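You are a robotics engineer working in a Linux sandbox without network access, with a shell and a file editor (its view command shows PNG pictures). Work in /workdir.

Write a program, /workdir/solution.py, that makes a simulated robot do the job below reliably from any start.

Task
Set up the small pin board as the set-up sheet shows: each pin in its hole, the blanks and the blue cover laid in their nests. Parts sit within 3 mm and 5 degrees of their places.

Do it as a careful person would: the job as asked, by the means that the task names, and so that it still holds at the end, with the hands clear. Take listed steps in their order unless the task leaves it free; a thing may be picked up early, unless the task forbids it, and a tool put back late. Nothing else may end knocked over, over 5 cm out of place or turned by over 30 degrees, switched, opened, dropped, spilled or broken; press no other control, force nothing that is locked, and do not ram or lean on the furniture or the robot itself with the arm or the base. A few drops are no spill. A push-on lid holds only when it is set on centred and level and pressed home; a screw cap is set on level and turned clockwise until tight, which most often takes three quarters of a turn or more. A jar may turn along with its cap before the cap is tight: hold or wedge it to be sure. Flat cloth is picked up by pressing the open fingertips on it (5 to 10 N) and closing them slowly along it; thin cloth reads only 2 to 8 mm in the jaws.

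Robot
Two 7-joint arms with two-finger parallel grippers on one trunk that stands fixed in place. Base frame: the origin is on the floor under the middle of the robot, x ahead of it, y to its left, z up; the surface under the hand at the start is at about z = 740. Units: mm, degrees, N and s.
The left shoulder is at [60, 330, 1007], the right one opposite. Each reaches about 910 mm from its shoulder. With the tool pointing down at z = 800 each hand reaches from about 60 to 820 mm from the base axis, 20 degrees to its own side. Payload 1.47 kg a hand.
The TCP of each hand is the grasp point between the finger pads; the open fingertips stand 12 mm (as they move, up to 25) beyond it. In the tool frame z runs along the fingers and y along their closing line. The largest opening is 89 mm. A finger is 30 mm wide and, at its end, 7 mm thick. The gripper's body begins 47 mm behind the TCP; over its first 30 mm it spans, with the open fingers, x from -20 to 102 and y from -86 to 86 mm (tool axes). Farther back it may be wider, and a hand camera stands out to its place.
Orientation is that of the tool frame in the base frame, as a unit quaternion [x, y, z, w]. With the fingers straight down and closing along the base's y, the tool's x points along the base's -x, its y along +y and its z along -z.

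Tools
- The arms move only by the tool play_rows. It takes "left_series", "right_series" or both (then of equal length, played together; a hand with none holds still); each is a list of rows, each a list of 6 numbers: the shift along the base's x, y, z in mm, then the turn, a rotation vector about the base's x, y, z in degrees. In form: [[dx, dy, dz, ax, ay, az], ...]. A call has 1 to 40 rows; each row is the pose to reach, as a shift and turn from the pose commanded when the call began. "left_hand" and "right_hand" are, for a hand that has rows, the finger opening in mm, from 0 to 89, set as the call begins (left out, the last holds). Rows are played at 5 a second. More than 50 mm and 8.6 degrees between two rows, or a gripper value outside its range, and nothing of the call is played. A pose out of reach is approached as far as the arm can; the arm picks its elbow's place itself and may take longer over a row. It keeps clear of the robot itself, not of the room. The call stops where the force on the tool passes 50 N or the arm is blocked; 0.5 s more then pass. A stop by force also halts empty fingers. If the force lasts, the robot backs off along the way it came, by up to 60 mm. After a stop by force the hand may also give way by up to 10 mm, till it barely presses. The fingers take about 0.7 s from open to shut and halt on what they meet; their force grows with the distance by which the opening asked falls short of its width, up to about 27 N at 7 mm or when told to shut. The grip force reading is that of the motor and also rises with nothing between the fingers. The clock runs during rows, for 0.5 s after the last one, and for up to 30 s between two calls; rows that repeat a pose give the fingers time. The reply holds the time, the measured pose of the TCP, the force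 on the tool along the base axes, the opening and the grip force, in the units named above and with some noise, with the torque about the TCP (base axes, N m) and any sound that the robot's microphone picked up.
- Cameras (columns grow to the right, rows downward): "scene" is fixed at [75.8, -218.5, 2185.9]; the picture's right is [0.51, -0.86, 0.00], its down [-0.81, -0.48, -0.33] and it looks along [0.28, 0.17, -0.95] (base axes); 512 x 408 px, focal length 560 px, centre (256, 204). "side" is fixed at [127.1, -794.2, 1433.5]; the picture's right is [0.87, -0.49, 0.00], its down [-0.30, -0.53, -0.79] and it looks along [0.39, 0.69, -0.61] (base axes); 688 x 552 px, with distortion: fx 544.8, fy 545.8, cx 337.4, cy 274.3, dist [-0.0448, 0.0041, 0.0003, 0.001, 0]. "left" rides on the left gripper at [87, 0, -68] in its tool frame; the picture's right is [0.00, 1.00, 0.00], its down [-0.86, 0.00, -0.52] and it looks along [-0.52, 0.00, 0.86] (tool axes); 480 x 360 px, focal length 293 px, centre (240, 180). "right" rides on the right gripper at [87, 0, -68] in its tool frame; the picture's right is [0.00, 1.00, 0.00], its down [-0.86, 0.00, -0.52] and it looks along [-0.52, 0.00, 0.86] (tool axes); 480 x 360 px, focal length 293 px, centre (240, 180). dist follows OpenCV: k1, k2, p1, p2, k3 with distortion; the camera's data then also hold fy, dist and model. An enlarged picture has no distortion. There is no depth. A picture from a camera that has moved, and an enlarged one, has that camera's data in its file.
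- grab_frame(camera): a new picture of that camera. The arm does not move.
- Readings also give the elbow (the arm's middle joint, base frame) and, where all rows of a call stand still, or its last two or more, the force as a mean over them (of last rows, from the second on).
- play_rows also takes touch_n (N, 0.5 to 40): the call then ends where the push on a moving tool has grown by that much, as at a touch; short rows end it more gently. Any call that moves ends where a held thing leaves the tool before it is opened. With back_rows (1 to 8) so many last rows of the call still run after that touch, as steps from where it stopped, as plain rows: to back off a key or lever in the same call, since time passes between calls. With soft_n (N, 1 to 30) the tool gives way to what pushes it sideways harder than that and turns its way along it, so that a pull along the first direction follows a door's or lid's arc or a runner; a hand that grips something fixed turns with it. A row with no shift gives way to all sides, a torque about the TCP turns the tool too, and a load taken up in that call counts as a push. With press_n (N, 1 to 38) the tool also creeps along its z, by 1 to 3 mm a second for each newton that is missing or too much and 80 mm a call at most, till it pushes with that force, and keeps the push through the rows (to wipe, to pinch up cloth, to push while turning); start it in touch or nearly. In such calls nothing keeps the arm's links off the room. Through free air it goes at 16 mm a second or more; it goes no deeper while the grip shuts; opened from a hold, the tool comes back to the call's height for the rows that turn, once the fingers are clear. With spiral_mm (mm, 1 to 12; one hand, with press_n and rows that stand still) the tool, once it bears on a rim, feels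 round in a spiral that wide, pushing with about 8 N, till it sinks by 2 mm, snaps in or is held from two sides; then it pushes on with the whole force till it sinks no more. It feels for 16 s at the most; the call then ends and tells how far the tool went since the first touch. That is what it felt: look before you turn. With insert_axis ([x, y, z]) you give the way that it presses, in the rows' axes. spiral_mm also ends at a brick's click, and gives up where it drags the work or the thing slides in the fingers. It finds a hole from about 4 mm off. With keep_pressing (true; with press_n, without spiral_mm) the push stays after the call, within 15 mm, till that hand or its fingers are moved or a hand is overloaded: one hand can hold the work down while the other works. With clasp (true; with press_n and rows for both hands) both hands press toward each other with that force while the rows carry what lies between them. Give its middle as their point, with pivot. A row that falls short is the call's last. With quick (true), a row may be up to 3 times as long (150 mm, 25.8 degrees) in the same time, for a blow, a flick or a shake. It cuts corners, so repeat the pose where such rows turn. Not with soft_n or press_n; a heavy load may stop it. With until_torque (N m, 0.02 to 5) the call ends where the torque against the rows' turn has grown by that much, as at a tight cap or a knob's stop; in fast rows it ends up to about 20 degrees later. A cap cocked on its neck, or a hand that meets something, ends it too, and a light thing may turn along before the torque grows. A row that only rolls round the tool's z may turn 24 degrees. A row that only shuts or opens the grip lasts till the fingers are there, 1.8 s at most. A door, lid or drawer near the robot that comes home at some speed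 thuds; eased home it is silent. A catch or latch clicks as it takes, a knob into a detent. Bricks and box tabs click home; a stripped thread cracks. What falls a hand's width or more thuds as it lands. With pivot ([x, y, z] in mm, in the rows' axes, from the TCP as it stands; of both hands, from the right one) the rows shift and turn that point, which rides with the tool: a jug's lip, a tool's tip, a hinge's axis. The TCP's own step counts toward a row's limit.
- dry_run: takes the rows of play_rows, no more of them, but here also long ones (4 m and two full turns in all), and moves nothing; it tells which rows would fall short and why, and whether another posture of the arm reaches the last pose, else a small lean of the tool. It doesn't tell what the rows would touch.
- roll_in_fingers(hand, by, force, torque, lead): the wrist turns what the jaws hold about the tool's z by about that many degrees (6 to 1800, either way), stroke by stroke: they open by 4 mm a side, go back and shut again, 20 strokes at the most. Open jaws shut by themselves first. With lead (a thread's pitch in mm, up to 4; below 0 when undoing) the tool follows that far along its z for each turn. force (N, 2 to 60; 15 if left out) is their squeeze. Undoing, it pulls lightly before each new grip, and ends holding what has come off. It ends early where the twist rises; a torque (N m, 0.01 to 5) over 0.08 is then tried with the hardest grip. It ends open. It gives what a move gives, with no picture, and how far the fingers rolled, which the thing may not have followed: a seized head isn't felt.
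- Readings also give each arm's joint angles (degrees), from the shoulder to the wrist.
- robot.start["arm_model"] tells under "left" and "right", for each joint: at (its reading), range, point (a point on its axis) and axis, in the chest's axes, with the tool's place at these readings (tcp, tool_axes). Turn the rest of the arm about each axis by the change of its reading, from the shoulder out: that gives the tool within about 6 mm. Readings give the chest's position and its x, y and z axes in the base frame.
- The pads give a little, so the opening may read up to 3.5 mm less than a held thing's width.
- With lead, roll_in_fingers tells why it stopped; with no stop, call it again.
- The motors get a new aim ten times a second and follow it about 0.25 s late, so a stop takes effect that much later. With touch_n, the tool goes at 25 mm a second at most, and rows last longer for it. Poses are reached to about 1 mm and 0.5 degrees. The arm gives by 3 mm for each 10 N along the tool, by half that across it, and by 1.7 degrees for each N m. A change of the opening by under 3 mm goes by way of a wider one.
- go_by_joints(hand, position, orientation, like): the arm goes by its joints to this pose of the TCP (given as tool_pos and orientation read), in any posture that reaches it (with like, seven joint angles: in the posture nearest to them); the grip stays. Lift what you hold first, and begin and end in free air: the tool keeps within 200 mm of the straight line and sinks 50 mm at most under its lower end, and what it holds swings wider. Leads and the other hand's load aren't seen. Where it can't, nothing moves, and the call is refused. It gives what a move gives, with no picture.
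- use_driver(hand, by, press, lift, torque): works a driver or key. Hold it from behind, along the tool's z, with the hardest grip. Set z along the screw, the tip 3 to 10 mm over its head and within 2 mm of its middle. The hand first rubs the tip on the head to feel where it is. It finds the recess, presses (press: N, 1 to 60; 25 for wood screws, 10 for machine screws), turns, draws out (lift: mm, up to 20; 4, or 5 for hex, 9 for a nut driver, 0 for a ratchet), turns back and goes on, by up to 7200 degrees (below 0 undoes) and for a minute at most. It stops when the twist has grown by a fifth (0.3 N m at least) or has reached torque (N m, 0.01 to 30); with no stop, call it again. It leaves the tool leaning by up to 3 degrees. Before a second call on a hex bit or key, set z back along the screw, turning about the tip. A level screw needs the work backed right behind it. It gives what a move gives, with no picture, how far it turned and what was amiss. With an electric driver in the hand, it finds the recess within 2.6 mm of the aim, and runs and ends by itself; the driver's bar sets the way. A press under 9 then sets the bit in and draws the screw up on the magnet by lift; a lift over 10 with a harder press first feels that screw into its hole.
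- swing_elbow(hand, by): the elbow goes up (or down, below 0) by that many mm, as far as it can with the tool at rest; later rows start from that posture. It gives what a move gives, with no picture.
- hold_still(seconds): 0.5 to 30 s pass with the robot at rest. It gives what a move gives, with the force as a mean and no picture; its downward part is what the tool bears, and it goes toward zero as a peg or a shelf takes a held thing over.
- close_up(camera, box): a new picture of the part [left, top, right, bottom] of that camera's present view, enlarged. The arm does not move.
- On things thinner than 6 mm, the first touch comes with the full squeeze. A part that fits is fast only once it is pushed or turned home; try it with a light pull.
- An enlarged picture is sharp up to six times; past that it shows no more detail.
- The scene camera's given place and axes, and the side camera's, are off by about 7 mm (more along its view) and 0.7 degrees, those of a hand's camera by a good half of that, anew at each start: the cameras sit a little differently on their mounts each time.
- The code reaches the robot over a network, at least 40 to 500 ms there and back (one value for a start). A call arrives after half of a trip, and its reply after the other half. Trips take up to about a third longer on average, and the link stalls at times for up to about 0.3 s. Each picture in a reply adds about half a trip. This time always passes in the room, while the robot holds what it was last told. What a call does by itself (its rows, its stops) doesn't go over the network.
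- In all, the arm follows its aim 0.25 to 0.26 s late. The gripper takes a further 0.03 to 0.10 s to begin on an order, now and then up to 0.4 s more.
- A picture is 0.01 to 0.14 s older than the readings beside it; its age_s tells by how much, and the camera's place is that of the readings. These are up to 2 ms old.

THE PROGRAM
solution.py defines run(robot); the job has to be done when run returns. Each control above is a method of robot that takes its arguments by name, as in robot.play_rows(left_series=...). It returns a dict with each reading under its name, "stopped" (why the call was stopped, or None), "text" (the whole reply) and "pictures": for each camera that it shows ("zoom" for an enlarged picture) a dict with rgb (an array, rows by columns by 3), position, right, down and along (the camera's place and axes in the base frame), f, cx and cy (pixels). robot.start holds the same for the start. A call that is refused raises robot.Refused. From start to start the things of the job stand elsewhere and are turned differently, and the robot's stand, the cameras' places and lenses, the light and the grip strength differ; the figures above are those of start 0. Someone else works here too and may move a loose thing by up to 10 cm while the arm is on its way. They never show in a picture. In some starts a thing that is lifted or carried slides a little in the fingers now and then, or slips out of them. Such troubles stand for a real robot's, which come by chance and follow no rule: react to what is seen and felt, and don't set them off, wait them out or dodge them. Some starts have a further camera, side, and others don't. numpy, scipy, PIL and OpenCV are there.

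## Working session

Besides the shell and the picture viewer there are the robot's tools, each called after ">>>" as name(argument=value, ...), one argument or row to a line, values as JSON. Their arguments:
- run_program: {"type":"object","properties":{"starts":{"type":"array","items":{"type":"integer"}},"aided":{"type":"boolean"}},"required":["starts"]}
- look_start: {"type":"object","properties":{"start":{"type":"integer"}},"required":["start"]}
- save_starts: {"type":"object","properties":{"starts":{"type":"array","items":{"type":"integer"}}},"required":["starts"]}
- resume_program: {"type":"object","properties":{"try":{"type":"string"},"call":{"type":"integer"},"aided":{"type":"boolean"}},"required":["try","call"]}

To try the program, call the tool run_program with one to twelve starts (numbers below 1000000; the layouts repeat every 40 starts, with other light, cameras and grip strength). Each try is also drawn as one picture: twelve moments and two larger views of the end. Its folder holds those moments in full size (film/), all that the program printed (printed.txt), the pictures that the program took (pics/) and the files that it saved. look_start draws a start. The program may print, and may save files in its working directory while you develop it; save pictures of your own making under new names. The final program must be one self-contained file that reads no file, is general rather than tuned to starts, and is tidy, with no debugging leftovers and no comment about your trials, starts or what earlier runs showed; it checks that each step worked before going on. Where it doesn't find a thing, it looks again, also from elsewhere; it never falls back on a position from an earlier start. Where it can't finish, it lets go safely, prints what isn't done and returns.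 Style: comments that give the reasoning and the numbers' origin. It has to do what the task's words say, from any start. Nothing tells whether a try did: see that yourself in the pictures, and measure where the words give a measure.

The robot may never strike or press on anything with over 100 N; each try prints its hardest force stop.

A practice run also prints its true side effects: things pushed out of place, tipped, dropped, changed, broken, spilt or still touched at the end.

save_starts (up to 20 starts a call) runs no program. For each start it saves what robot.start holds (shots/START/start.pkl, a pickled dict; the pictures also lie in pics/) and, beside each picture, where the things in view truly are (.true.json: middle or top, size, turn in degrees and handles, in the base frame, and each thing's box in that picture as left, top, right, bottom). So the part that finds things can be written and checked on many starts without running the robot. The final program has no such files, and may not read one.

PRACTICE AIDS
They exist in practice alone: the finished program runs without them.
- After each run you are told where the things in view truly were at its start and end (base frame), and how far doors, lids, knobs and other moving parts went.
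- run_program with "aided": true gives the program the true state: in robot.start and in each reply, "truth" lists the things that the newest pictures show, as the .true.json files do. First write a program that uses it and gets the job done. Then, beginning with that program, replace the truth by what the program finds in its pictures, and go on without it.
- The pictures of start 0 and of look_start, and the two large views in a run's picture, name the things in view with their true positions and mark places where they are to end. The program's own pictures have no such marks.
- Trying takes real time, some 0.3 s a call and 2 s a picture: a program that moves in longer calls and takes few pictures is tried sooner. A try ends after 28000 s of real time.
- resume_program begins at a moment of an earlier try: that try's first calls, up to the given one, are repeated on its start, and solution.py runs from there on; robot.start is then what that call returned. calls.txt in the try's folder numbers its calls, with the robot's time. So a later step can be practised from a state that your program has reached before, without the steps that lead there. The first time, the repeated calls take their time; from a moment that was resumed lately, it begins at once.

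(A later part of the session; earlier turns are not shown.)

```bash
cd /workdir && cat src/60_arm.py src/70_plan.py
```

```text
# ---------------------------------------------------------------------------
# Arms
# ---------------------------------------------------------------------------

@lru_cache
def hand_points(opening):
    """Points all over the hand, in the tool frame. Where they are sparse, the boxes are 5 mm oversize."""
    def surface(box, step):
        low, high = np.array(box, float)
        points = np.array(list(product(*(np.linspace(a, b, int((b - a) / step) + 2) for a, b in zip(low, high)))))
        return points[((points == low) | (points == high)).any(axis=1)]

    rest_of_hand = [[(-25, -53, -60), (25, 53, -42)],           # palm
                    [(-43, -53, -165), (43, 53, -72)],          # body
                    [(-67, -30, -160), (-43, 30, -100)],        # cable box
                    [(43, -25, -110), (107, 25, -52)],          # camera
                    [(-52, -52, -300), (52, 52, -165)]]         # flange and wrist
    return np.concatenate([surface(box, 4.5 if box[1, 2] > 0 else 8) for box in finger_boxes(opening)]
                          + [surface(box, 14) for box in rest_of_hand])


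class Arm:
    """One arm: its readings, its camera and its moves, all in absolute poses."""

    ROW_MM, ROW_DEGREES, MAX_ROWS = 40.0, 7.5, 38       # under play_rows' 50 mm, 8.6 degrees, 40
    ELBOW_UP = [0, -15, 0, 117, 0, 78, 0]               # joint angles far from all limits

    def __init__(self, robot, name, readings):
        self.robot, self.name, self.readings = robot, name, readings
        self.side = 1 if name == "left" else -1
        self.shoulder = np.add(readings["chest position"], readings["arm_model"][name]["point"][0])
        picture = readings["pictures"][name]
        axes = np.column_stack([picture["right"], picture["down"], picture["along"]])
        self.given_mount = self.pose.inverse() @ Pose(picture["position"], turn(turn_of(axes)))
        self.mount, self.cast = self.given_mount, np.ones(3)
        self.load = None        # what it holds, as a thing in the tool's frame

    def reading(self, key):
        return self.readings[f"{self.name}_{key}"]

    @property
    def pose(self):
        return Pose(np.array(self.reading("tool_pos"), float),
                    Rotation.from_quat(self.reading("orientation")).as_matrix())

    @property
    def opening(self):
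        return self.reading("opening")

    def holds(self, shape):
        return shape.width - 4.5 < self.opening < shape.width + 2.5      # the pads give up to 3.5

    def look(self, points=None):
        """A picture; with points, one enlarged to take just them in."""
        if points is None:
            return View(self.robot.grab_frame(camera=self.name)["pictures"][self.name], self)
        whole = View(self.robot.start["pictures"][self.name], self)
        size = np.array(whole.rgb.shape[1::-1])
        pixels = np.clip(whole.project(points), 0, size)
        half = size / 2 * np.clip(((np.ptp(pixels, axis=0) + 60) / size).max(), 1 / 3, 1)
        middle = np.clip((pixels.min(axis=0) + pixels.max(axis=0)) / 2, half, size - half)
        box = np.r_[middle - half, middle + half].round().astype(int).tolist()
        return View(self.robot.close_up(camera=self.name, box=box)["pictures"]["zoom"], self)

    def wrist_angles(self, pose):
        """A pose's lean (a rotation vector), and its yaw counted the way the last joint can go.

        That joint is in mid-range with the camera facing away from the shoulder, and ends 175
        degrees to either side. Returns (lean, outward direction, yaw from there).
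        """
        lean = swing(-UP, pose.axis)
        outward = bearing(pose.p - 247 * pose.axis - self.shoulder)
        return lean, outward, wrap(bearing(turn(-lean) @ pose.R[:, 0]) - outward)

    def strain(self, pose):
        """0 for a pose in easy reach, rising to about 3 at the arm's limits, infinite beyond.

        From the arm's model: the wrist joint is 247 mm behind the TCP and 76 mm off the tool's
        axis, and upper arm and forearm are 649 mm long together.
        """
        behind = pose.p - 247 * pose.axis
        normal = np.cross(UP, behind - self.shoulder)
        wrist = behind + 76 * unit(np.cross(normal, pose.axis))
        reach = np.linalg.norm(wrist - self.shoulder)
        twist = abs(self.wrist_angles(pose)[2])
        if not (np.linalg.norm(normal) > 170 and reach < 644 and twist < 165 and wrist[2] > SAFE_Z + 45):
            return np.inf
        return 3 * (ramp(reach, 570, 644) ** 2 + ramp(reach, 240, 100) ** 2 + ramp(twist, 60, 165) ** 2)

    def path(self, goals, pace=1.0):
        """Poses one row apart, on straight lines from here through the goals."""
        poses = []
        for a, b in zip([self.pose, *goals], goals):
            (lean_a, *yaw_a), (lean_b, *yaw_b) = self.wrist_angles(a), self.wrist_angles(b)

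            def between(t):
                return Pose(a.p + t * (b.p - a.p), turn(lean_a + t * (lean_b - lean_a))
                            @ pointing_down((1 - t) * sum(yaw_a) + t * sum(yaw_b)))

            rate = max(np.linalg.norm(turn_of(between(t + 0.1).R @ between(t).R.T)) / 0.1
                       for t in (0.0, 0.45, 0.9))
            rows = max(np.linalg.norm(b.p - a.p) / self.ROW_MM, rate / self.ROW_DEGREES) / pace
            poses += [between(t) for t in np.linspace(0, 1, int(rows) + 2)[1:]]
        return poses

    def series(self, poses):
        # Rows count from the measured pose, so each call also takes out the last one's error.
        now = self.pose
        return {f"{self.name}_series":
                [np.r_[pose.p - now.p, turn_of(pose.R @ now.R.T)].tolist() for pose in poses]}

    def can_follow(self, goals):
        pace = 2.0
        while len(poses := self.path(goals, pace)) > self.MAX_ROWS:
            pace *= 1.3
        return "fall short" not in self.robot.dry_run(**self.series(poses))["text"]

    def play(self, poses, opening=None, **options):
        """One play_rows call; returns why it was stopped, or None."""
        if opening is not None:
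            options[f"{self.name}_hand"] = float(opening)
        reply = self.robot.play_rows(**self.series(poses), **options)
        self.readings.update(reply)
        if self.load and not self.holds(self.load.shape):
            lost, self.load = self.load, None
            raise Failed(f"the {lost.shape.name} slipped out of the fingers")
        return reply["stopped"]

    def move(self, *goals, pace=1.0, opening=None):
        """Go through free air; a stop on the way is a failure."""
        poses = self.path(goals, pace) + [goals[-1]]
        for first in range(0, len(poses), self.MAX_ROWS):
            # A further call begins where the last should have ended, so no step gets too long.
            stopped = self.play(poses[max(first - 1, 0):first + self.MAX_ROWS], None if first else opening)
            if stopped:
                raise Failed(stopped)
        if np.linalg.norm(self.pose.p - goals[-1].p) > 20:
            raise Failed(f"the {self.name} arm fell short")

    def align(self, goal, within=0.5):
        """Short moves are the precise ones (about 0.3 mm), so close in on a pose in several."""
        for _ in range(8):
            miss = self.pose.p - goal.p
            if max(np.linalg.norm(miss * [1, 1, 0.4]), np.linalg.norm(turn_of(self.pose.R @ goal.R.T))) < within:
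                break
            if np.linalg.norm(self.reading("wrist_force")) > 8:
                raise Failed(f"the {self.name} hand touches something")
            # Part of a small miss is scatter that the next move draws anew; to undo it all would overshoot.
            self.move(goal.shifted(0.3 * np.clip(miss, -1, 1)), pace=0.5)

    def lower(self, goal):
        """Go down among the things: gently, and in stretches short enough to keep the line."""
        for left in np.arange(0, self.pose.p[2] - goal.p[2] - 3, 22)[::-1]:
            stopped = self.play(self.path([goal.shifted(UP * left)], pace=0.2), touch_n=6)
            if stopped and self.pose.p[2] > goal.p[2] + 3:
                raise Failed(f"on the way down, {stopped}")

    def press(self, force, depth, **options):
        """Creep straight down till the tool bears on something, which is due within depth."""
        # It creeps about 2 mm a second for each newton, and there are 5 rows a second.
        rows = min(int((depth + 2) / (0.4 * force)) + 3, self.MAX_ROWS)
        return self.play([self.pose] * rows, press_n=force, insert_axis=[0, 0, -1], **options)

    def set_fingers(self, opening):
        self.load = None
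        self.play([self.pose] * 3, opening)

    def grip(self, load):
        self.set_fingers(0)
        if not self.holds(load.shape):
            raise Failed(f"the fingers missed the {load.shape.name}")
        self.load = load

    def park(self):
        """Go to a place high up on the arm's own side, and undo any drift of the elbow."""
        pose = self.pose
        inward = unit(self.shoulder - pose.p) * [1, 1, 0] * max(np.linalg.norm(self.shoulder - pose.p) - 520, 0)
        # A move by joints may sink by 50 mm and swing wide, so it starts high and clear of the sheets.
        self.move(pose.shifted(inward + UP * max(980 - pose.p[2], 0)))
        goal = Pose(self.shoulder + 400 * heading(40 * self.side) + 50 * UP, pointing_down(40 * self.side))
        try:
            self.readings.update(self.robot.go_by_joints(
                hand=self.name, position=goal.p.tolist(), like=[40 * self.side] + self.ELBOW_UP[1:],
                orientation=Rotation.from_matrix(goal.R).as_quat().tolist()))
        except self.robot.Refused:
            self.move(goal)


# ---------------------------------------------------------------------------
# Planning: how to take a thing so that it can also be set down
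# ---------------------------------------------------------------------------

@dataclass(eq=False)
class Place:
    """Where a thing is to go."""
    name: str
    shape: object
    pose: Pose
    entry: float = BOARD_Z                   # below this height it is between pins or in a hole
    leeway: np.ndarray = (0.0, 0.0, 0.0)     # it comes down this far off the pins


def pin_place(board, hole):
    return Place(f"pin in {hole}", PIN, Pose.flat(*board.out(HOLES[hole])[:2], SEAT_Z - PIN.tip))


def places_on(board):
    """All that the set-up sheet asks for, in the order of the step card."""
    pin_tops = SEAT_Z + PIN_LENGTH

    def nest(shape, end_pin, side_pin, layer=0):
        # The part lies with its left end against one pin and its far side against two.
        middle = (HOLES[end_pin][0] + PIN_RADIUS + shape.length / 2,
                  HOLES[side_pin][1] - PIN_RADIUS - shape.width / 2, shape.height * (layer + 1))
        return Place(f"{'second ' * layer}{shape.name}", shape, board @ Pose.flat(*middle),
                     pin_tops, board.R @ [2.2, -3.5, 0.0])

    over_pins = board @ Pose.flat(*(HOLES["G2"] + HOLES["J2"]) / 2 + UP * PIERCED.height)
    return [*(pin_place(board, hole) for hole in "A6 B7 D7  G6 H7 J7  A2 B3 D3  G2 J2".split()),
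            nest(STRIP, "A6", "B7"), nest(STRIP, "A6", "B7", layer=1),
            nest(NOTCHED, "G6", "H7"), nest(NOTCHED, "G6", "H7", layer=1),
            Place(PIERCED.name, PIERCED, over_pins, pin_tops),
            nest(COVER, "A2", "B3")]


def lies_flush(thing, others):
    """Whether this is a blank with no room under its edges."""
    edges = thing.pose.out([[0, y * thing.shape.width / 2, -6] for y in (1.2, -1.2)])
    return thing.shape not in (PIN, COVER) and clearance(edges, others) < 0


def pinch(point, axes, depth, width):
    """The tool pose whose pads close on point, with their lowest corner depth below it."""
    sine, cosine = -axes[2, 0], -axes[2, 2]
    # A tilted pad dips in with one corner; point is to be in the middle of what it covers.
    x = np.sign(sine) * max(PAD_HALF_WIDTH - max(depth, 2) / 2 / max(abs(sine), 1e-6), 0)
    z = tip_reach(width) - (depth - (PAD_HALF_WIDTH - abs(x)) * abs(sine)) / cosine
    return Pose(point - axes @ [x, 0, z], axes)


def grasps(thing, others):
    """The tool poses that take a thing, as (cost, key, pose). Grasps with one key hold it alike."""
    shape, pose = thing.shape, thing.pose
    if shape is not PIN:
        # On a rib a blank can be gripped 7 mm deep; on a flat surface the fingertips come down on that.
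        depth, leans = (0.0, [0]) if lies_flush(thing, others) else (7.0, [0, 15, -15, 30, -30])
        for spin, lean, x in product((0, 180), leans, (0, 25, -25, 42, -42)):
            middle = pose.out([x, 0, -shape.height / 2])
            yield (abs(lean) / 12 + abs(x) / 10, (spin, lean, x),
                   pinch(middle, pose.R @ pointing_down(spin, lean), depth, shape.width))
        return
    for spin, lean in product(range(0, 360, 15 if pose.tilt < 8 else 180), range(-105, 106, 15)):
        axes = pose.R @ pointing_down(spin, lean)
        if axes[2, 2] > -0.48:          # over 61 degrees from straight down
            continue
        if pose.tilt < 70 and abs(lean) <= 45:      # by the head, with the pads over its top 25 mm
            yield (lean / 22) ** 2, (lean,), Pose(pose.out(UP * (PIN.top - 15)) - 15 * axes[:, 2], axes)
        if pose.tilt > 45:                          # across the body, 1.5 mm clear of what it lies on
            for z in (15, 21, 5, -7):
                yield abs(z - 15) / 15, (lean, z), pinch(pose.out(UP * z), axes, PIN_RADIUS - 1.5, PIN.width)


def crowding(points, things):
    """0 with 12 mm to spare, up to 4 for each thing that is nearer, infinite under 1 mm."""
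    middle = points.mean(axis=0)
    radius = np.linalg.norm(points - middle, axis=1).max() + 12
    gaps = np.array([thing.distance(points).min() for thing in things if thing.distance(middle) < radius])
    if (gaps < 1).any() or points[:, 2].min() < TABLE_Z + 1:
        return np.inf
    return 4 * np.sum(ramp(gaps, 12, 0) ** 2)


def openings(shape):
    """Finger openings to go down with, as (cost, opening): less room needs a better aim."""
    return [(cost, shape.width + 2 * room) for cost, room in ((0, 9), (0.6, 5.5), (2, 3))]


def letting_go(shape):
    return shape.width + 10


def touch_down(tool, shape):
    """The tool's pose when setting down: fingers that reach below a blank meet the board first."""
    pad = tool.out(corners(finger_boxes(shape.width)[0]))
    return tool.shifted(UP * max(BOARD_Z - pad[:, 2].min(), 0))


@dataclass(eq=False)
class Transfer:
    cost: float
    arm: Arm
    opening: float
    pick: Pose
    put: Pose
    place: Place
    goal: Pose      # the place's pose, or one that looks the same


def transfers(thing, places, arms, others):
    """The ways to bring a thing to one of the places, best first."""
    shape = thing.shape
    spins = [Pose.flat(0, 0, 0, spin) for spin in range(0, 360, 15 if shape is PIN else shape.symmetry)]
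    # At its place, the hand does come down on the board, and beside the first blank of a stack.
    beside = [other for other in others if shape is PIN or other.shape is not BOARD]

    def best(options, further_cost):
        """The cheapest of (cost, ...) options; the slow further cost is worked out only where it matters."""
        choice = (np.inf,)
        for cost, *option in sorted(options, key=lambda option: option[0]):
            if cost >= choice[0]:
                break
            choice = min(choice, (cost + further_cost(*option), *option), key=lambda option: option[0])
        return choice

    def turning(a, b):
        return np.linalg.norm(turn_of(a.R @ b.R.T)) / 400

    def room_to_pick(pick, opening):
        return crowding(pick.out(hand_points(opening)), others)

    def room_to_put(put, place, goal):
        if abs(put.R[2, 1]) > 0.2 or put.axis[2] > -0.48:
            return np.inf
        return crowding(put.out(hand_points(letting_go(shape))), beside)

    alike = {}
    for cost, key, pick in grasps(thing, others):
        alike.setdefault(key, []).append((cost, pick))
    ways = []
    for arm, picks in product(arms, alike.values()):
        pick_cost, *taking = best([(cost + arm.strain(pick) + turning(arm.pose, pick) + narrow, pick, opening)
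                                   for cost, pick in picks for narrow, opening in openings(shape)], room_to_pick)
        if not taking:
            continue
        pick, opening = taking
        puts = []
        for place, spin in product(places, spins):
            goal = place.pose @ spin
            put = touch_down(goal @ thing.pose.inverse() @ pick, shape)
            puts.append((arm.strain(put) + turning(pick, put) + 3 * (1 + put.axis[2]), put, place, goal))
        put_cost, *putting = best(puts, room_to_put)
        if putting:
            ways.append(Transfer(pick_cost + put_cost, arm, opening, pick, *putting))
    return sorted(ways, key=lambda way: way.cost)


def roomy_holes(board, arms, others):
    """The board's holes, those first that both arms reach and that have room round them."""
    loose = [other for other in others if other.shape not in (BOARD, BLOCK)]

    def awkwardness(hole):
        spot = board.out(HOLES[hole] + UP * 5)
        strains = [arm.strain(Pose(spot + UP * 45, pointing_down(bearing(spot - arm.shoulder)))) for arm in arms]
        return np.minimum(strains, 6).sum() + 20 * ramp(min(other.distance(spot) for other in loose), 80, 0) ** 2

    return sorted(HOLES, key=awkwardness)


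def detours(pin, board, arms, others):
    """Groups of places from which a pin can go on to its hole, if one grasp cannot get it there.

    A spare hole passes it to the other arm. A lying pin that the hand cannot take at a slant,
    as it must to stand it up, is first laid on the open board.
    """
    holes = roomy_holes(board, arms, others)
    spares = [pin_place(board, hole) for hole in holes[:6:2]]
    yield spares
    if pin.pose.tilt > 8:
        for hole, yaw in product(holes[:6:2], (90, 270, 180, 0)):
            laid = Thing(PIN, pin_pose(board.out(HOLES[hole] * 0.84 + UP * PIN_RADIUS), heading(yaw)))
            if any(way.cost < 8 for way in transfers(laid, spares[:1], arms, others)):
                yield [Place("pin laid on the board", PIN, laid.pose)]


def shoves(thing, arms, others):
    """Strokes of the shut fingers on top of a thing that lies too near another to be gripped.

    Each is (arm, tool pose at the first touch, stroke, how far the thing should go), best first.
    """
    shape, pose = thing.shape, thing.pose
    along = bearing(pose.R @ shape.long_axis)
    top = np.r_[pose.p[:2], thing.hull[:, 2].max()]
    _, _, grasp = min(grasps(thing, others), key=lambda grasp: grasp[0] + 100 * grasp[2].axis[2])
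    hand, hull = grasp.out(hand_points(shape.width + 7)), thing.hull
    ways = []
    for angle, distance in product((90, 270, 0, 180), (6, 10, 15, 22, 32, 45, 65, 90)):
        way = heading(along + angle)
        if any(clearance(hull + way * part, others) < -2 for part in np.linspace(4, distance, 6)):
            continue
        room = crowding(hand + way * distance, others) + distance / 8
        # A pin rolls half as far as the fingers go, and only as long as it stays under their tips.
        rolls = shape is PIN and angle % 180
        for arm, spin, lead in product(arms, (0, 180), (12, 6, 0, -3, -6, -9) if rolls else (0,)):
            touch = Pose(top - way * lead + UP * tip_reach(0), pointing_down(along + angle + spin))
            shift = way * (min(distance, lead + 13) if rolls else distance)
            cost = room + arm.strain(touch) - lead / 3
            if cost < np.inf and crowding(touch.out(hand_points(0)), others) < np.inf:
                ways.append((cost, arm, touch, shift * (2 if rolls else 1), shift))
    return [way[1:] for way in sorted(ways, key=lambda way: way[0])]
```

```bash
cd /workdir && cat src/80_job.py; cat tmp/dev.py
```

```text
# ---------------------------------------------------------------------------
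# Doing the job
# ---------------------------------------------------------------------------

class Job:
    # Where each hand looks from, on its own side: x, y and the lean that points its camera down.
    # Nearly every spot of the table then shows in two pictures or more.
    STATIONS = [(550, y, 33) for y in (520, 370, 220, 70)] + [(360, y, 12) for y in (70, 220, 370, 520)]
    # Strips come before notched blanks, whose outline they nearly contain.
    STOCK = {PIERCED: 1, STRIP: 2, NOTCHED: 2, COVER: 1, PIN: 11}
    # The task allows 3 mm and 5 degrees; the rest is left for the error of measuring.
    OFF_MM, OFF_DEGREES = 2.2, 3.0
    MOST_STEPS, MOST_SETBACKS = 70, 16      # the job takes 17 steps and a few detours

    def __init__(self, robot):
        self.robot, readings = robot, dict(robot.start)
        self.arms = [Arm(robot, name, readings) for name in ("right", "left")]
        self.at_work = list(self.arms)      # the arms that are not parked
        self.board, self.places = None, []
        self.fixtures, self.things = [], []

    def besides(self, thing):
        return self.fixtures + [other for other in self.things if other is not thing]

    # Getting about ---------------------------------------------------------

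    def work_with(self, arm):
        """One arm works at a time, while the other is parked."""
        for other in self.at_work[::-1]:
            if other is not arm:
                other.move(self.aloft(other.pose), pace=0.5)
                other.park()
        self.at_work = [arm] if arm else []

    def aloft(self, pose, load=None):
        """The pose, raised till the hand and its load pass over everything."""
        points = hand_points(60)[::4]
        points = pose.out(np.r_[points, load.hull] if load else points)
        sheets = [fixture for fixture in self.fixtures if fixture.shape is SHEET]
        rise = max(SAFE_Z - points[:, 2].min(), 0)
        while clearance(points + UP * rise, sheets) < 15:
            rise += 10
        return pose.shifted(UP * rise)

    def travel(self, arm, *goals, opening=None):
        """Go straight up, then over the goals. Loads go slowly, so that one that slips does not fly far."""
        aloft = partial(self.aloft, load=arm.load)
        if aloft(arm.pose).p[2] > arm.pose.p[2] + 5:
            arm.move(aloft(arm.pose), pace=0.4)
        waypoints = map(aloft, arm.path(list(map(aloft, goals)), pace=1.7))
        arm.move(*waypoints, pace=0.6 if arm.load else 1.0, opening=opening)

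    def lane(self, start, goal):
        """Waypoints along rows 4 and 5, which have no pins for a part to fall on."""
        first, last = self.board.into([start.p, goal.p])
        ends = np.clip([first[0], last[0]], -BOARD.length / 2 - 40, BOARD.length / 2 + 40)
        return [Pose(self.board.out([x, PITCH / 2, last[2]]), goal.R) for x in ends if np.ptp(ends) > 60]

    def reaches(self, arm, *stops):
        """Ask the robot whether the arm can go down to each (pose, load) in turn."""
        self.work_with(arm)
        goals = [self.aloft(arm.pose)]
        for pose, load in stops:
            goals += [self.aloft(pose, load), pose, self.aloft(pose, stops[-1][1])]
        return arm.can_follow(goals)

    # Looking ---------------------------------------------------------------

    def tour(self, arm, variant):
        """Pictures of an arm's half of the table; each variant looks from other places."""
        self.work_with(arm)
        dx, dy, z, yaw = [(0, 0, 1025, 0), (-20, 50, 1050, 20), (20, -50, 1040, -20)][variant % 3]
        views = []
        for x, y, lean in self.STATIONS:
            station = Pose(np.array([x + dx, y * arm.side + dy, z]), pointing_down(yaw, lean))
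            self.travel(arm, station, opening=0)        # shut, the fingers hide least
            views.append(arm.look())
        return views

    def get_to_know_the_bench(self, variant):
        """Find the board, calibrate both cameras on it, and find everything else."""
        self.work_with(None)
        views, board = [], None
        for arm in self.arms:
            views += self.tour(arm, variant)
            for x, y in ((480, -80), (420, -170), (540, 0)):
                if not board:
                    self.travel(arm, Pose(np.array([x, y, 1070.0]), pointing_down(0, 24)))
                    views.append(arm.look())
                    board = find_board(views[-1])
            if not board:
                raise Failed("the board is not to be seen")
            for yaw in np.array([45, -45, -135]) * arm.side:
                self.travel(arm, Pose(board.p + [-20, 70 * arm.side, 140], pointing_down(yaw, 5)))
                views.append(arm.look())
        board = calibrate(views, board)
        for arm in self.arms:
            arm.cast = colour_cast([view for view in views if view.arm is arm], board)
        self.board, self.places = board, places_on(board)
        self.fixtures = [Thing(BOARD, board), *find_sheets(views, board)]
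        self.fixtures += search(views, BLOCK, 1, self.fixtures)
        self.take_stock(views)
        self.fixtures += [Thing(RIB, thing.pose.shifted(-UP * thing.shape.height)) for thing in self.things
                          if thing.shape in (STRIP, NOTCHED, PIERCED) and clearance(thing.hull, self.fixtures[:1]) > 1]

    def survey(self, variant):
        arms = sorted(self.arms, key=lambda arm: arm not in self.at_work)
        self.take_stock([view for arm in arms for view in self.tour(arm, variant)])

    def take_stock(self, views):
        """Keep the things that are still where they were, and search for the others."""
        def still_there(thing):
            covered = clearance(thing.pose.p[None] + UP, self.besides(thing)) < 0
            if covered or sum(view.shows(thing.hull).mean() for view in views) < 1.5:
                return True         # too little is seen of its place to say otherwise
            seen = Thing(thing.shape, fit(views, thing.shape, thing.pose, LEVEL))
            return (np.linalg.norm(seen.hull - thing.hull, axis=1).max() < 3
                    and likeness(views, seen.shape, seen.pose) > (DOUBTFUL if thing.shape is PIN else LIKELY))

        self.things = list(filter(still_there, self.things))
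        for shape, count in self.STOCK.items():
            missing = count - sum(thing.shape is shape for thing in self.things)
            self.things += search(views, shape, missing, self.besides(None))

    def inspect(self, arm, thing):
        """Look at a thing from above it and bring its pose up to date."""
        shape, pose = thing.shape, thing.pose
        views = [arm.look(thing.hull)]
        if rest(shape, pose):
            # At a known height, one picture tells where it is.
            poses = [fit(views, shape, pose.shifted(shift), LEVEL)
                     for shift in [0, *(5 * heading(arm.pose.yaw + angle) for angle in range(0, 360, 90))]]
            seen = max((Thing(shape, each, likeness(views, shape, each)) for each in poses),
                       key=lambda each: each.merit)
        else:
            sideways = arm.pose.R[:, 1] * np.sign(arm.pose.R[:, 1] @ (self.board.p - arm.pose.p))
            self.travel(arm, arm.pose.shifted(70 * sideways))
            seen = locate(views + [arm.look(thing.hull)], shape, pose)
        if seen.merit < (DOUBTFUL if shape is PIN else LIKELY):
            self.things.remove(thing)
            raise Failed(f"the {shape.name} is not where it was")
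        thing.pose, thing.merit = seen.pose, seen.merit

    @staticmethod
    def measure_load(arm):
        """See how the load sits: it may have slid or turned between the pads, but not across them."""
        load = arm.load
        view = arm.look(arm.pose.out(load.hull))
        poses = [fit([view], load.shape, (view.tool @ load.pose).shifted(view.camera.R[:, 1] * slide),
                     (3, 0.6, 3, 0.6, 3, 0.6), view.tool.R) for slide in (0, 3.5, -3.5, 7, -7)]
        merit, pose = max(((likeness([view], load.shape, pose), pose) for pose in poses), key=lambda each: each[0])
        if merit < DOUBTFUL:
            raise Failed(f"the {load.shape.name} does not sit right in the fingers")
        load.pose, load.merit = view.tool.inverse() @ pose, merit

    # Handling --------------------------------------------------------------

    def pick_up(self, thing, way):
        """Look again and grip, unless the thing, seen from close by, needs another grasp."""
        arm, load = way.arm, Thing(thing.shape, way.pick.inverse() @ thing.pose)
        self.travel(arm, way.pick.shifted(UP * 60), opening=80)
        self.inspect(arm, thing)
        pick = thing.pose @ load.pose.inverse()
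        if clearance(pick.out(hand_points(way.opening)), self.besides(thing)) < 0:
            return
        hover = 2 * lies_flush(thing, self.besides(thing))      # the last of the way is then felt
        self.travel(arm, pick, opening=way.opening)
        arm.align(self.aloft(pick), within=1.5)
        arm.lower(pick.shifted(UP * hover))
        arm.align(pick.shifted(UP * hover), within=0.9)
        if hover:
            arm.press(2, hover + 4)
        arm.grip(load)

    def set_down(self, way):
        """Carry the load over its place, measure it, and let it down till it is borne."""
        arm, place, load = way.arm, way.place, way.arm.load
        depth = place.entry - way.goal.out(load.shape.hull)[:, 2].min()

        def home():
            return touch_down(way.goal @ load.pose.inverse(), load.shape)

        def above_entry(gap):
            return (way.goal @ load.pose.inverse()).shifted(UP * (depth + gap) + place.leeway)

        def is_home():
            # A pin on a hole's rim is 14 mm too high, a part on the pins more.
            return arm.pose.p[2] < home().p[2] + 5

        self.travel(arm, *([] if load.shape is PIN else self.lane(arm.pose, above_entry(22))), above_entry(22))
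        arm.lower(above_entry(22))
        self.measure_load(arm)
        if clearance(home().out(hand_points(load.shape.width)), self.besides(None)) < -0.5:
            raise Failed(f"the {load.shape.name} has slid too far to be set down")
        if np.any(place.leeway):
            # Come down clear of the pins, and go up to them, short of a hair, while the fingertips
            # are still above a blank that already lies there.
            arm.align(above_entry(5), within=1.0)
            arm.lower(home().shifted(UP * 7 + place.leeway))
            self.measure_load(arm)
            arm.align(home().shifted(UP * 7 + 0.12 * place.leeway))
            arm.press(3, 7)
        else:
            arm.align(above_entry(5))
            arm.press(8 if load.shape is PIN and depth > 5 else 4, depth + 5)
            if not is_home():
                arm.press(10, 6, spiral_mm=4)
        if not is_home():
            raise Failed(f"the {place.name} did not go home")

    def transfer(self, thing, way):
        arm = way.arm
        self.pick_up(thing, way)
        if not arm.load:
            return
        taken_at = arm.pose
        self.things.remove(thing)
        try:
            self.set_down(way)
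        except Failed:
            if arm.load:        # put it back rather than drop it
                self.travel(arm, taken_at)
                arm.lower(taken_at.shifted(UP * 12))
                arm.align(taken_at.shifted(UP * 12), within=0.9)
                arm.press(2, 12)
            # What slipped right over its place may well have landed in it.
            if arm.load or np.linalg.norm((arm.pose.p - way.put.p)[:2]) > 8:
                raise
        arm.set_fingers(letting_go(thing.shape))
        thing.pose = way.place.pose
        self.things.append(thing)
        self.travel(arm, arm.pose.shifted(UP * 60))
        arm.set_fingers(80)
        self.inspect(arm, thing)

    def shove(self, thing, arm, touch, stroke, shift):
        self.travel(arm, touch.shifted(UP * 60), opening=80)
        before = thing.pose
        self.inspect(arm, thing)
        touch = thing.pose @ before.inverse() @ touch
        self.travel(arm, touch, opening=0)
        arm.lower(touch.shifted(UP * 8))
        arm.align(touch.shifted(UP * 8))
        arm.press(5, 8)
        arm.play(arm.path([arm.pose.shifted(stroke)], pace=0.08), press_n=5)
        thing.pose = thing.pose.shifted(shift)
        self.travel(arm, arm.pose.shifted(UP * 60))
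        arm.set_fingers(80)
        self.inspect(arm, thing)

    def let_go(self):
        """Open the fingers where they are, and lift them clear."""
        for arm in self.at_work:
            arm.set_fingers(min(arm.opening + 10, 89))
            arm.move(self.aloft(arm.pose), pace=0.3)

    # The course of the job -------------------------------------------------

    def sort_out(self):
        """The places that are still empty, and the things that are not in a place."""
        def sits_in(thing, place):
            off = place.pose.inverse() @ thing.pose
            turned = 0 if thing.shape is PIN else abs(wrap(off.yaw, thing.shape.symmetry))
            return (thing.shape is place.shape and np.linalg.norm(off.p[:2]) < self.OFF_MM
                    and abs(off.p[2]) < 2.5 and max(turned, off.tilt) < self.OFF_DEGREES)

        empty, loose = [], list(self.things)
        for place in self.places:
            thing = next((thing for thing in loose if sits_in(thing, place)), None)
            if thing:
                loose.remove(thing)
            else:
                empty.append(place)
        return empty, loose

    def options(self, place, loose):
        """What can be done toward filling a place, best first, as (arm, stops on its way, action)."""
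        def priority(thing):
            distance = np.linalg.norm(thing.pose.p - place.pose.p)
            if thing.shape is not PIN or distance < 45:
                return distance - 10000
            # Most pins lie on the left, so those that the right arm reaches are kept for the right
            # half of the board. Fallen pins need the most room and go last.
            right_half = np.sign(self.board.into(place.pose.p)[0])
            return right_half * np.linalg.norm(thing.pose.p - self.arms[0].shoulder) + 1000 * (thing.pose.tilt > 8)

        def moving(thing, places):
            others = self.besides(thing)
            loose_others = [other for other in loose if other is not thing]
            places = [each for each in places if clearance(each.pose.out(each.shape.hull), loose_others) > 1]
            for way in transfers(thing, places, self.arms, others)[:4]:
                load = Thing(thing.shape, way.pick.inverse() @ thing.pose)
                yield way.arm, [(way.pick, None), (way.put, load)], partial(self.transfer, thing, way)

        candidates = sorted((thing for thing in loose if thing.shape is place.shape), key=priority)
        for thing in candidates:
            yield from moving(thing, [place])
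        for thing in candidates:
            if thing.shape is PIN:
                for places in detours(thing, self.board, self.arms, self.besides(thing)):
                    yield from moving(thing, places)
        for thing in candidates:
            if thing.shape is not PIN or thing.pose.tilt > 70:
                for arm, touch, *stroke in shoves(thing, self.arms, self.besides(thing))[:4]:
                    yield arm, [(touch, None)], partial(self.shove, thing, arm, touch, *stroke)

    def advance(self, place, loose):
        for arm, stops, action in self.options(place, loose):
            if self.reaches(arm, *stops):
                return action()
        raise Failed(f"no way found to place the {place.name}")

    def check_the_board(self):
        """Look the whole board over, as later steps may have disturbed earlier ones."""
        arm, views = self.at_work[0], []
        for y in (70, -70):
            self.travel(arm, Pose(self.board.p + [-60, y + 50 * arm.side, 190], pointing_down(0, 24)), opening=0)
            views.append(arm.look())
        self.take_stock(views)

    def run(self):
        setbacks, unsure = 0, True
        for _ in range(self.MOST_STEPS):
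            try:
                if unsure:
                    self.let_go()
                    (self.survey if self.board else self.get_to_know_the_bench)(setbacks)
                    unsure = False
                empty, loose = self.sort_out()
                if empty:
                    self.advance(empty[0], loose)
                    continue
                self.check_the_board()
                if not self.sort_out()[0]:
                    break
            except (Failed, self.robot.Refused) as setback:
                print(f"Looking again: {setback}")
                setbacks, unsure = setbacks + 1, True
                if setbacks > self.MOST_SETBACKS:
                    break
        try:
            self.let_go()
            self.work_with(None)
        except (Failed, self.robot.Refused) as setback:
            print(f"Could not park the arms: {setback}")
        undone = [place.name for place in self.sort_out()[0]] if self.board else ["everything; no board found"]
        print("Not done: " + ", ".join(undone) if undone else "The board is set up.")


def run(robot):
    Job(robot).run()

# ---- development harness (never part of the final file)
import pickle, time, traceback
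np.set_printoptions(suppress=True,precision=1,linewidth=250)
LOG=open('log.txt','w'); T0=time.time(); G={'t':0,'n':0,'truth':None}
def log(*a): print(f"{G['t']:.0f}",*a,file=LOG,flush=True)
class Spy:
    def __init__(s,r): s.r=r; s.start=r.start; s.Refused=r.Refused
    def __getattr__(s,n):
        def f(**k):
            try: r=getattr(s.r,n)(**k)
            except s.r.Refused as e: log('REFUSED',n,e); raise
            G['truth']=r.get('truth',G['truth']); G['t']=r.get('time_s',G['t'])
            if n=='dry_run':
                if 'fall short' in r['text']: log('DRY',r['text'][:300].replace('\n',' '))
                elif 'every row is in reach' not in r['text']: log('DRY?',r['text'][:300].replace('\n',' '))
            elif n in('play_rows','go_by_joints'):
                a=k.get('hand') or ('left' if 'left_series' in k else 'right')
                o={x:y for x,y in k.items() if not x.endswith('series') and x not in('position','orientation','like','insert_axis')}
                log('   .',a[0],len(k.get(a+'_series',[])),o,np.array(r[a+'_tool_pos']),'op',r[a+'_opening'],'F',np.array(r[a+'_wrist_force']),'J',np.array(r[a+'_joint angles']).round(),'el',round(r[a+'_elbow'][2]),(r['stopped'] or '')[:90])
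            return r
        return f
def _wrap(cls,name,post=None,pre=None):
    o=getattr(cls,name)
    def f(*a,**k):
        x=pre(*a,**k) if pre else None
        try: r=o(*a,**k)
        except Failed as e:
            log('FAIL in',name,e); raise
        if post: post(r,x,*a,**k)
        return r
    setattr(cls,name,staticmethod(f) if isinstance(cls.__dict__[name],staticmethod) else f)
def _dump(v,x,*a,**k):
    G['n']+=1
    pickle.dump(dict(png=cv2.imencode('.png',v.rgb)[1],f=v.f,cx=v.centre[0]+.5,cy=v.centre[1]+.5,arm=v.arm.name,p=v.tool.p,R=v.tool.R,opening=v.opening,cast=v.arm.cast,gm=(v.arm.given_mount.p,v.arm.given_mount.R),m=(v.arm.mount.p,v.arm.mount.R),truth=G['truth']),open(f"v{G['n']:03d}.pkl",'wb'))
def _true(shape,pose):
    T=[t for t in G['truth'] or [] if shape.name in t['name']]
    if not T: return ''
    t=min(T,key=lambda t:np.linalg.norm(pose.p-t['centre'])); return f"err {pose.p-t['centre']} tilt {pose.tilt:.0f}/{t['tilt']}"
def _t(t): return f"{t.shape.name} {t.pose.p} tilt {t.pose.tilt:.0f} yaw {t.pose.yaw:.0f} m {t.merit:.2f}"
def _rec(kind,*things):
    with open('fits.pk','ab') as f: pickle.dump((G['n'],kind,[(t.shape.name,t.pose.p,t.pose.R,t.merit) for t in things]),f)
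def _stock(r,x,s,views):
    log('STOCK v',G['n']-len(views)+1,G['n'],len(s.things),len(s.fixtures),f'real {time.time()-T0:.0f}'); _rec('scene',*s.besides(None))
    for t in s.things:
        if t not in x: log('  +',_t(t),_true(t.shape,t.pose))
    for t in x:
        if t not in s.things: log('  -',_t(t))
def _insp(r,x,s,arm,t):
    _rec('inspect',t); log(' inspect v',G['n'],_t(t),'moved',t.pose.p-x.p,_true(t.shape,t.pose))
def _meas(r,x,arm):
    l=arm.load
    _rec('held',Thing(l.shape,arm.pose@l.pose,l.merit)); log(' held v',G['n'],f'm {l.merit:.2f} slid',l.pose.p-x.p,turn_of(l.pose.R@x.R.T),_true(l.shape,arm.pose@l.pose))
_wrap(Arm,'look',_dump)
_wrap(Job,'take_stock',_stock,lambda s,v:list(s.things))
_wrap(Job,'inspect',_insp,lambda s,a,t:(_rec('expect',t),t.pose)[1])
_wrap(Job,'measure_load',_meas,lambda a:(_rec('expect',Thing(a.load.shape,a.pose@a.load.pose)),a.load.pose)[1])
_wrap(Job,'transfer',pre=lambda s,t,w:log('MOVE',_t(t),'->',w.place.name,w.arm.name,f'cost {w.cost:.1f} op {w.opening} tilts {180-w.pick.tilt:.0f} {180-w.put.tilt:.0f} camz {w.pick.R[2,0]:.1f}'))
_wrap(Job,'shove',pre=lambda s,t,a,touch,st,sh:log('SHOVE',_t(t),a.name,st,sh))
_wrap(Job,'advance',pre=lambda s,p,l:_rec('scene',*s.besides(None)))
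_wrap(Job,'survey'); _wrap(Job,'get_to_know_the_bench'); _wrap(Job,'check_the_board')
_print=print
def print(*a,**k):
    if 'file' in k: return _print(*a,**k)
    log('PRINT',*a); _print(str(a[0]).replace('Looking again: ','').replace('the ','')[:50])
def run(robot):
    j=Job(Spy(robot))
    try: j.run()
    except Exception: log(traceback.format_exc()); raise
    if j.board: log('END',f'real {time.time()-T0:.0f} cpu {time.process_time():.0f} pics',G['n'],'board',*j.board.p.round(2),round(j.board.yaw,2))
Job.MOST_SETBACKS=5
```

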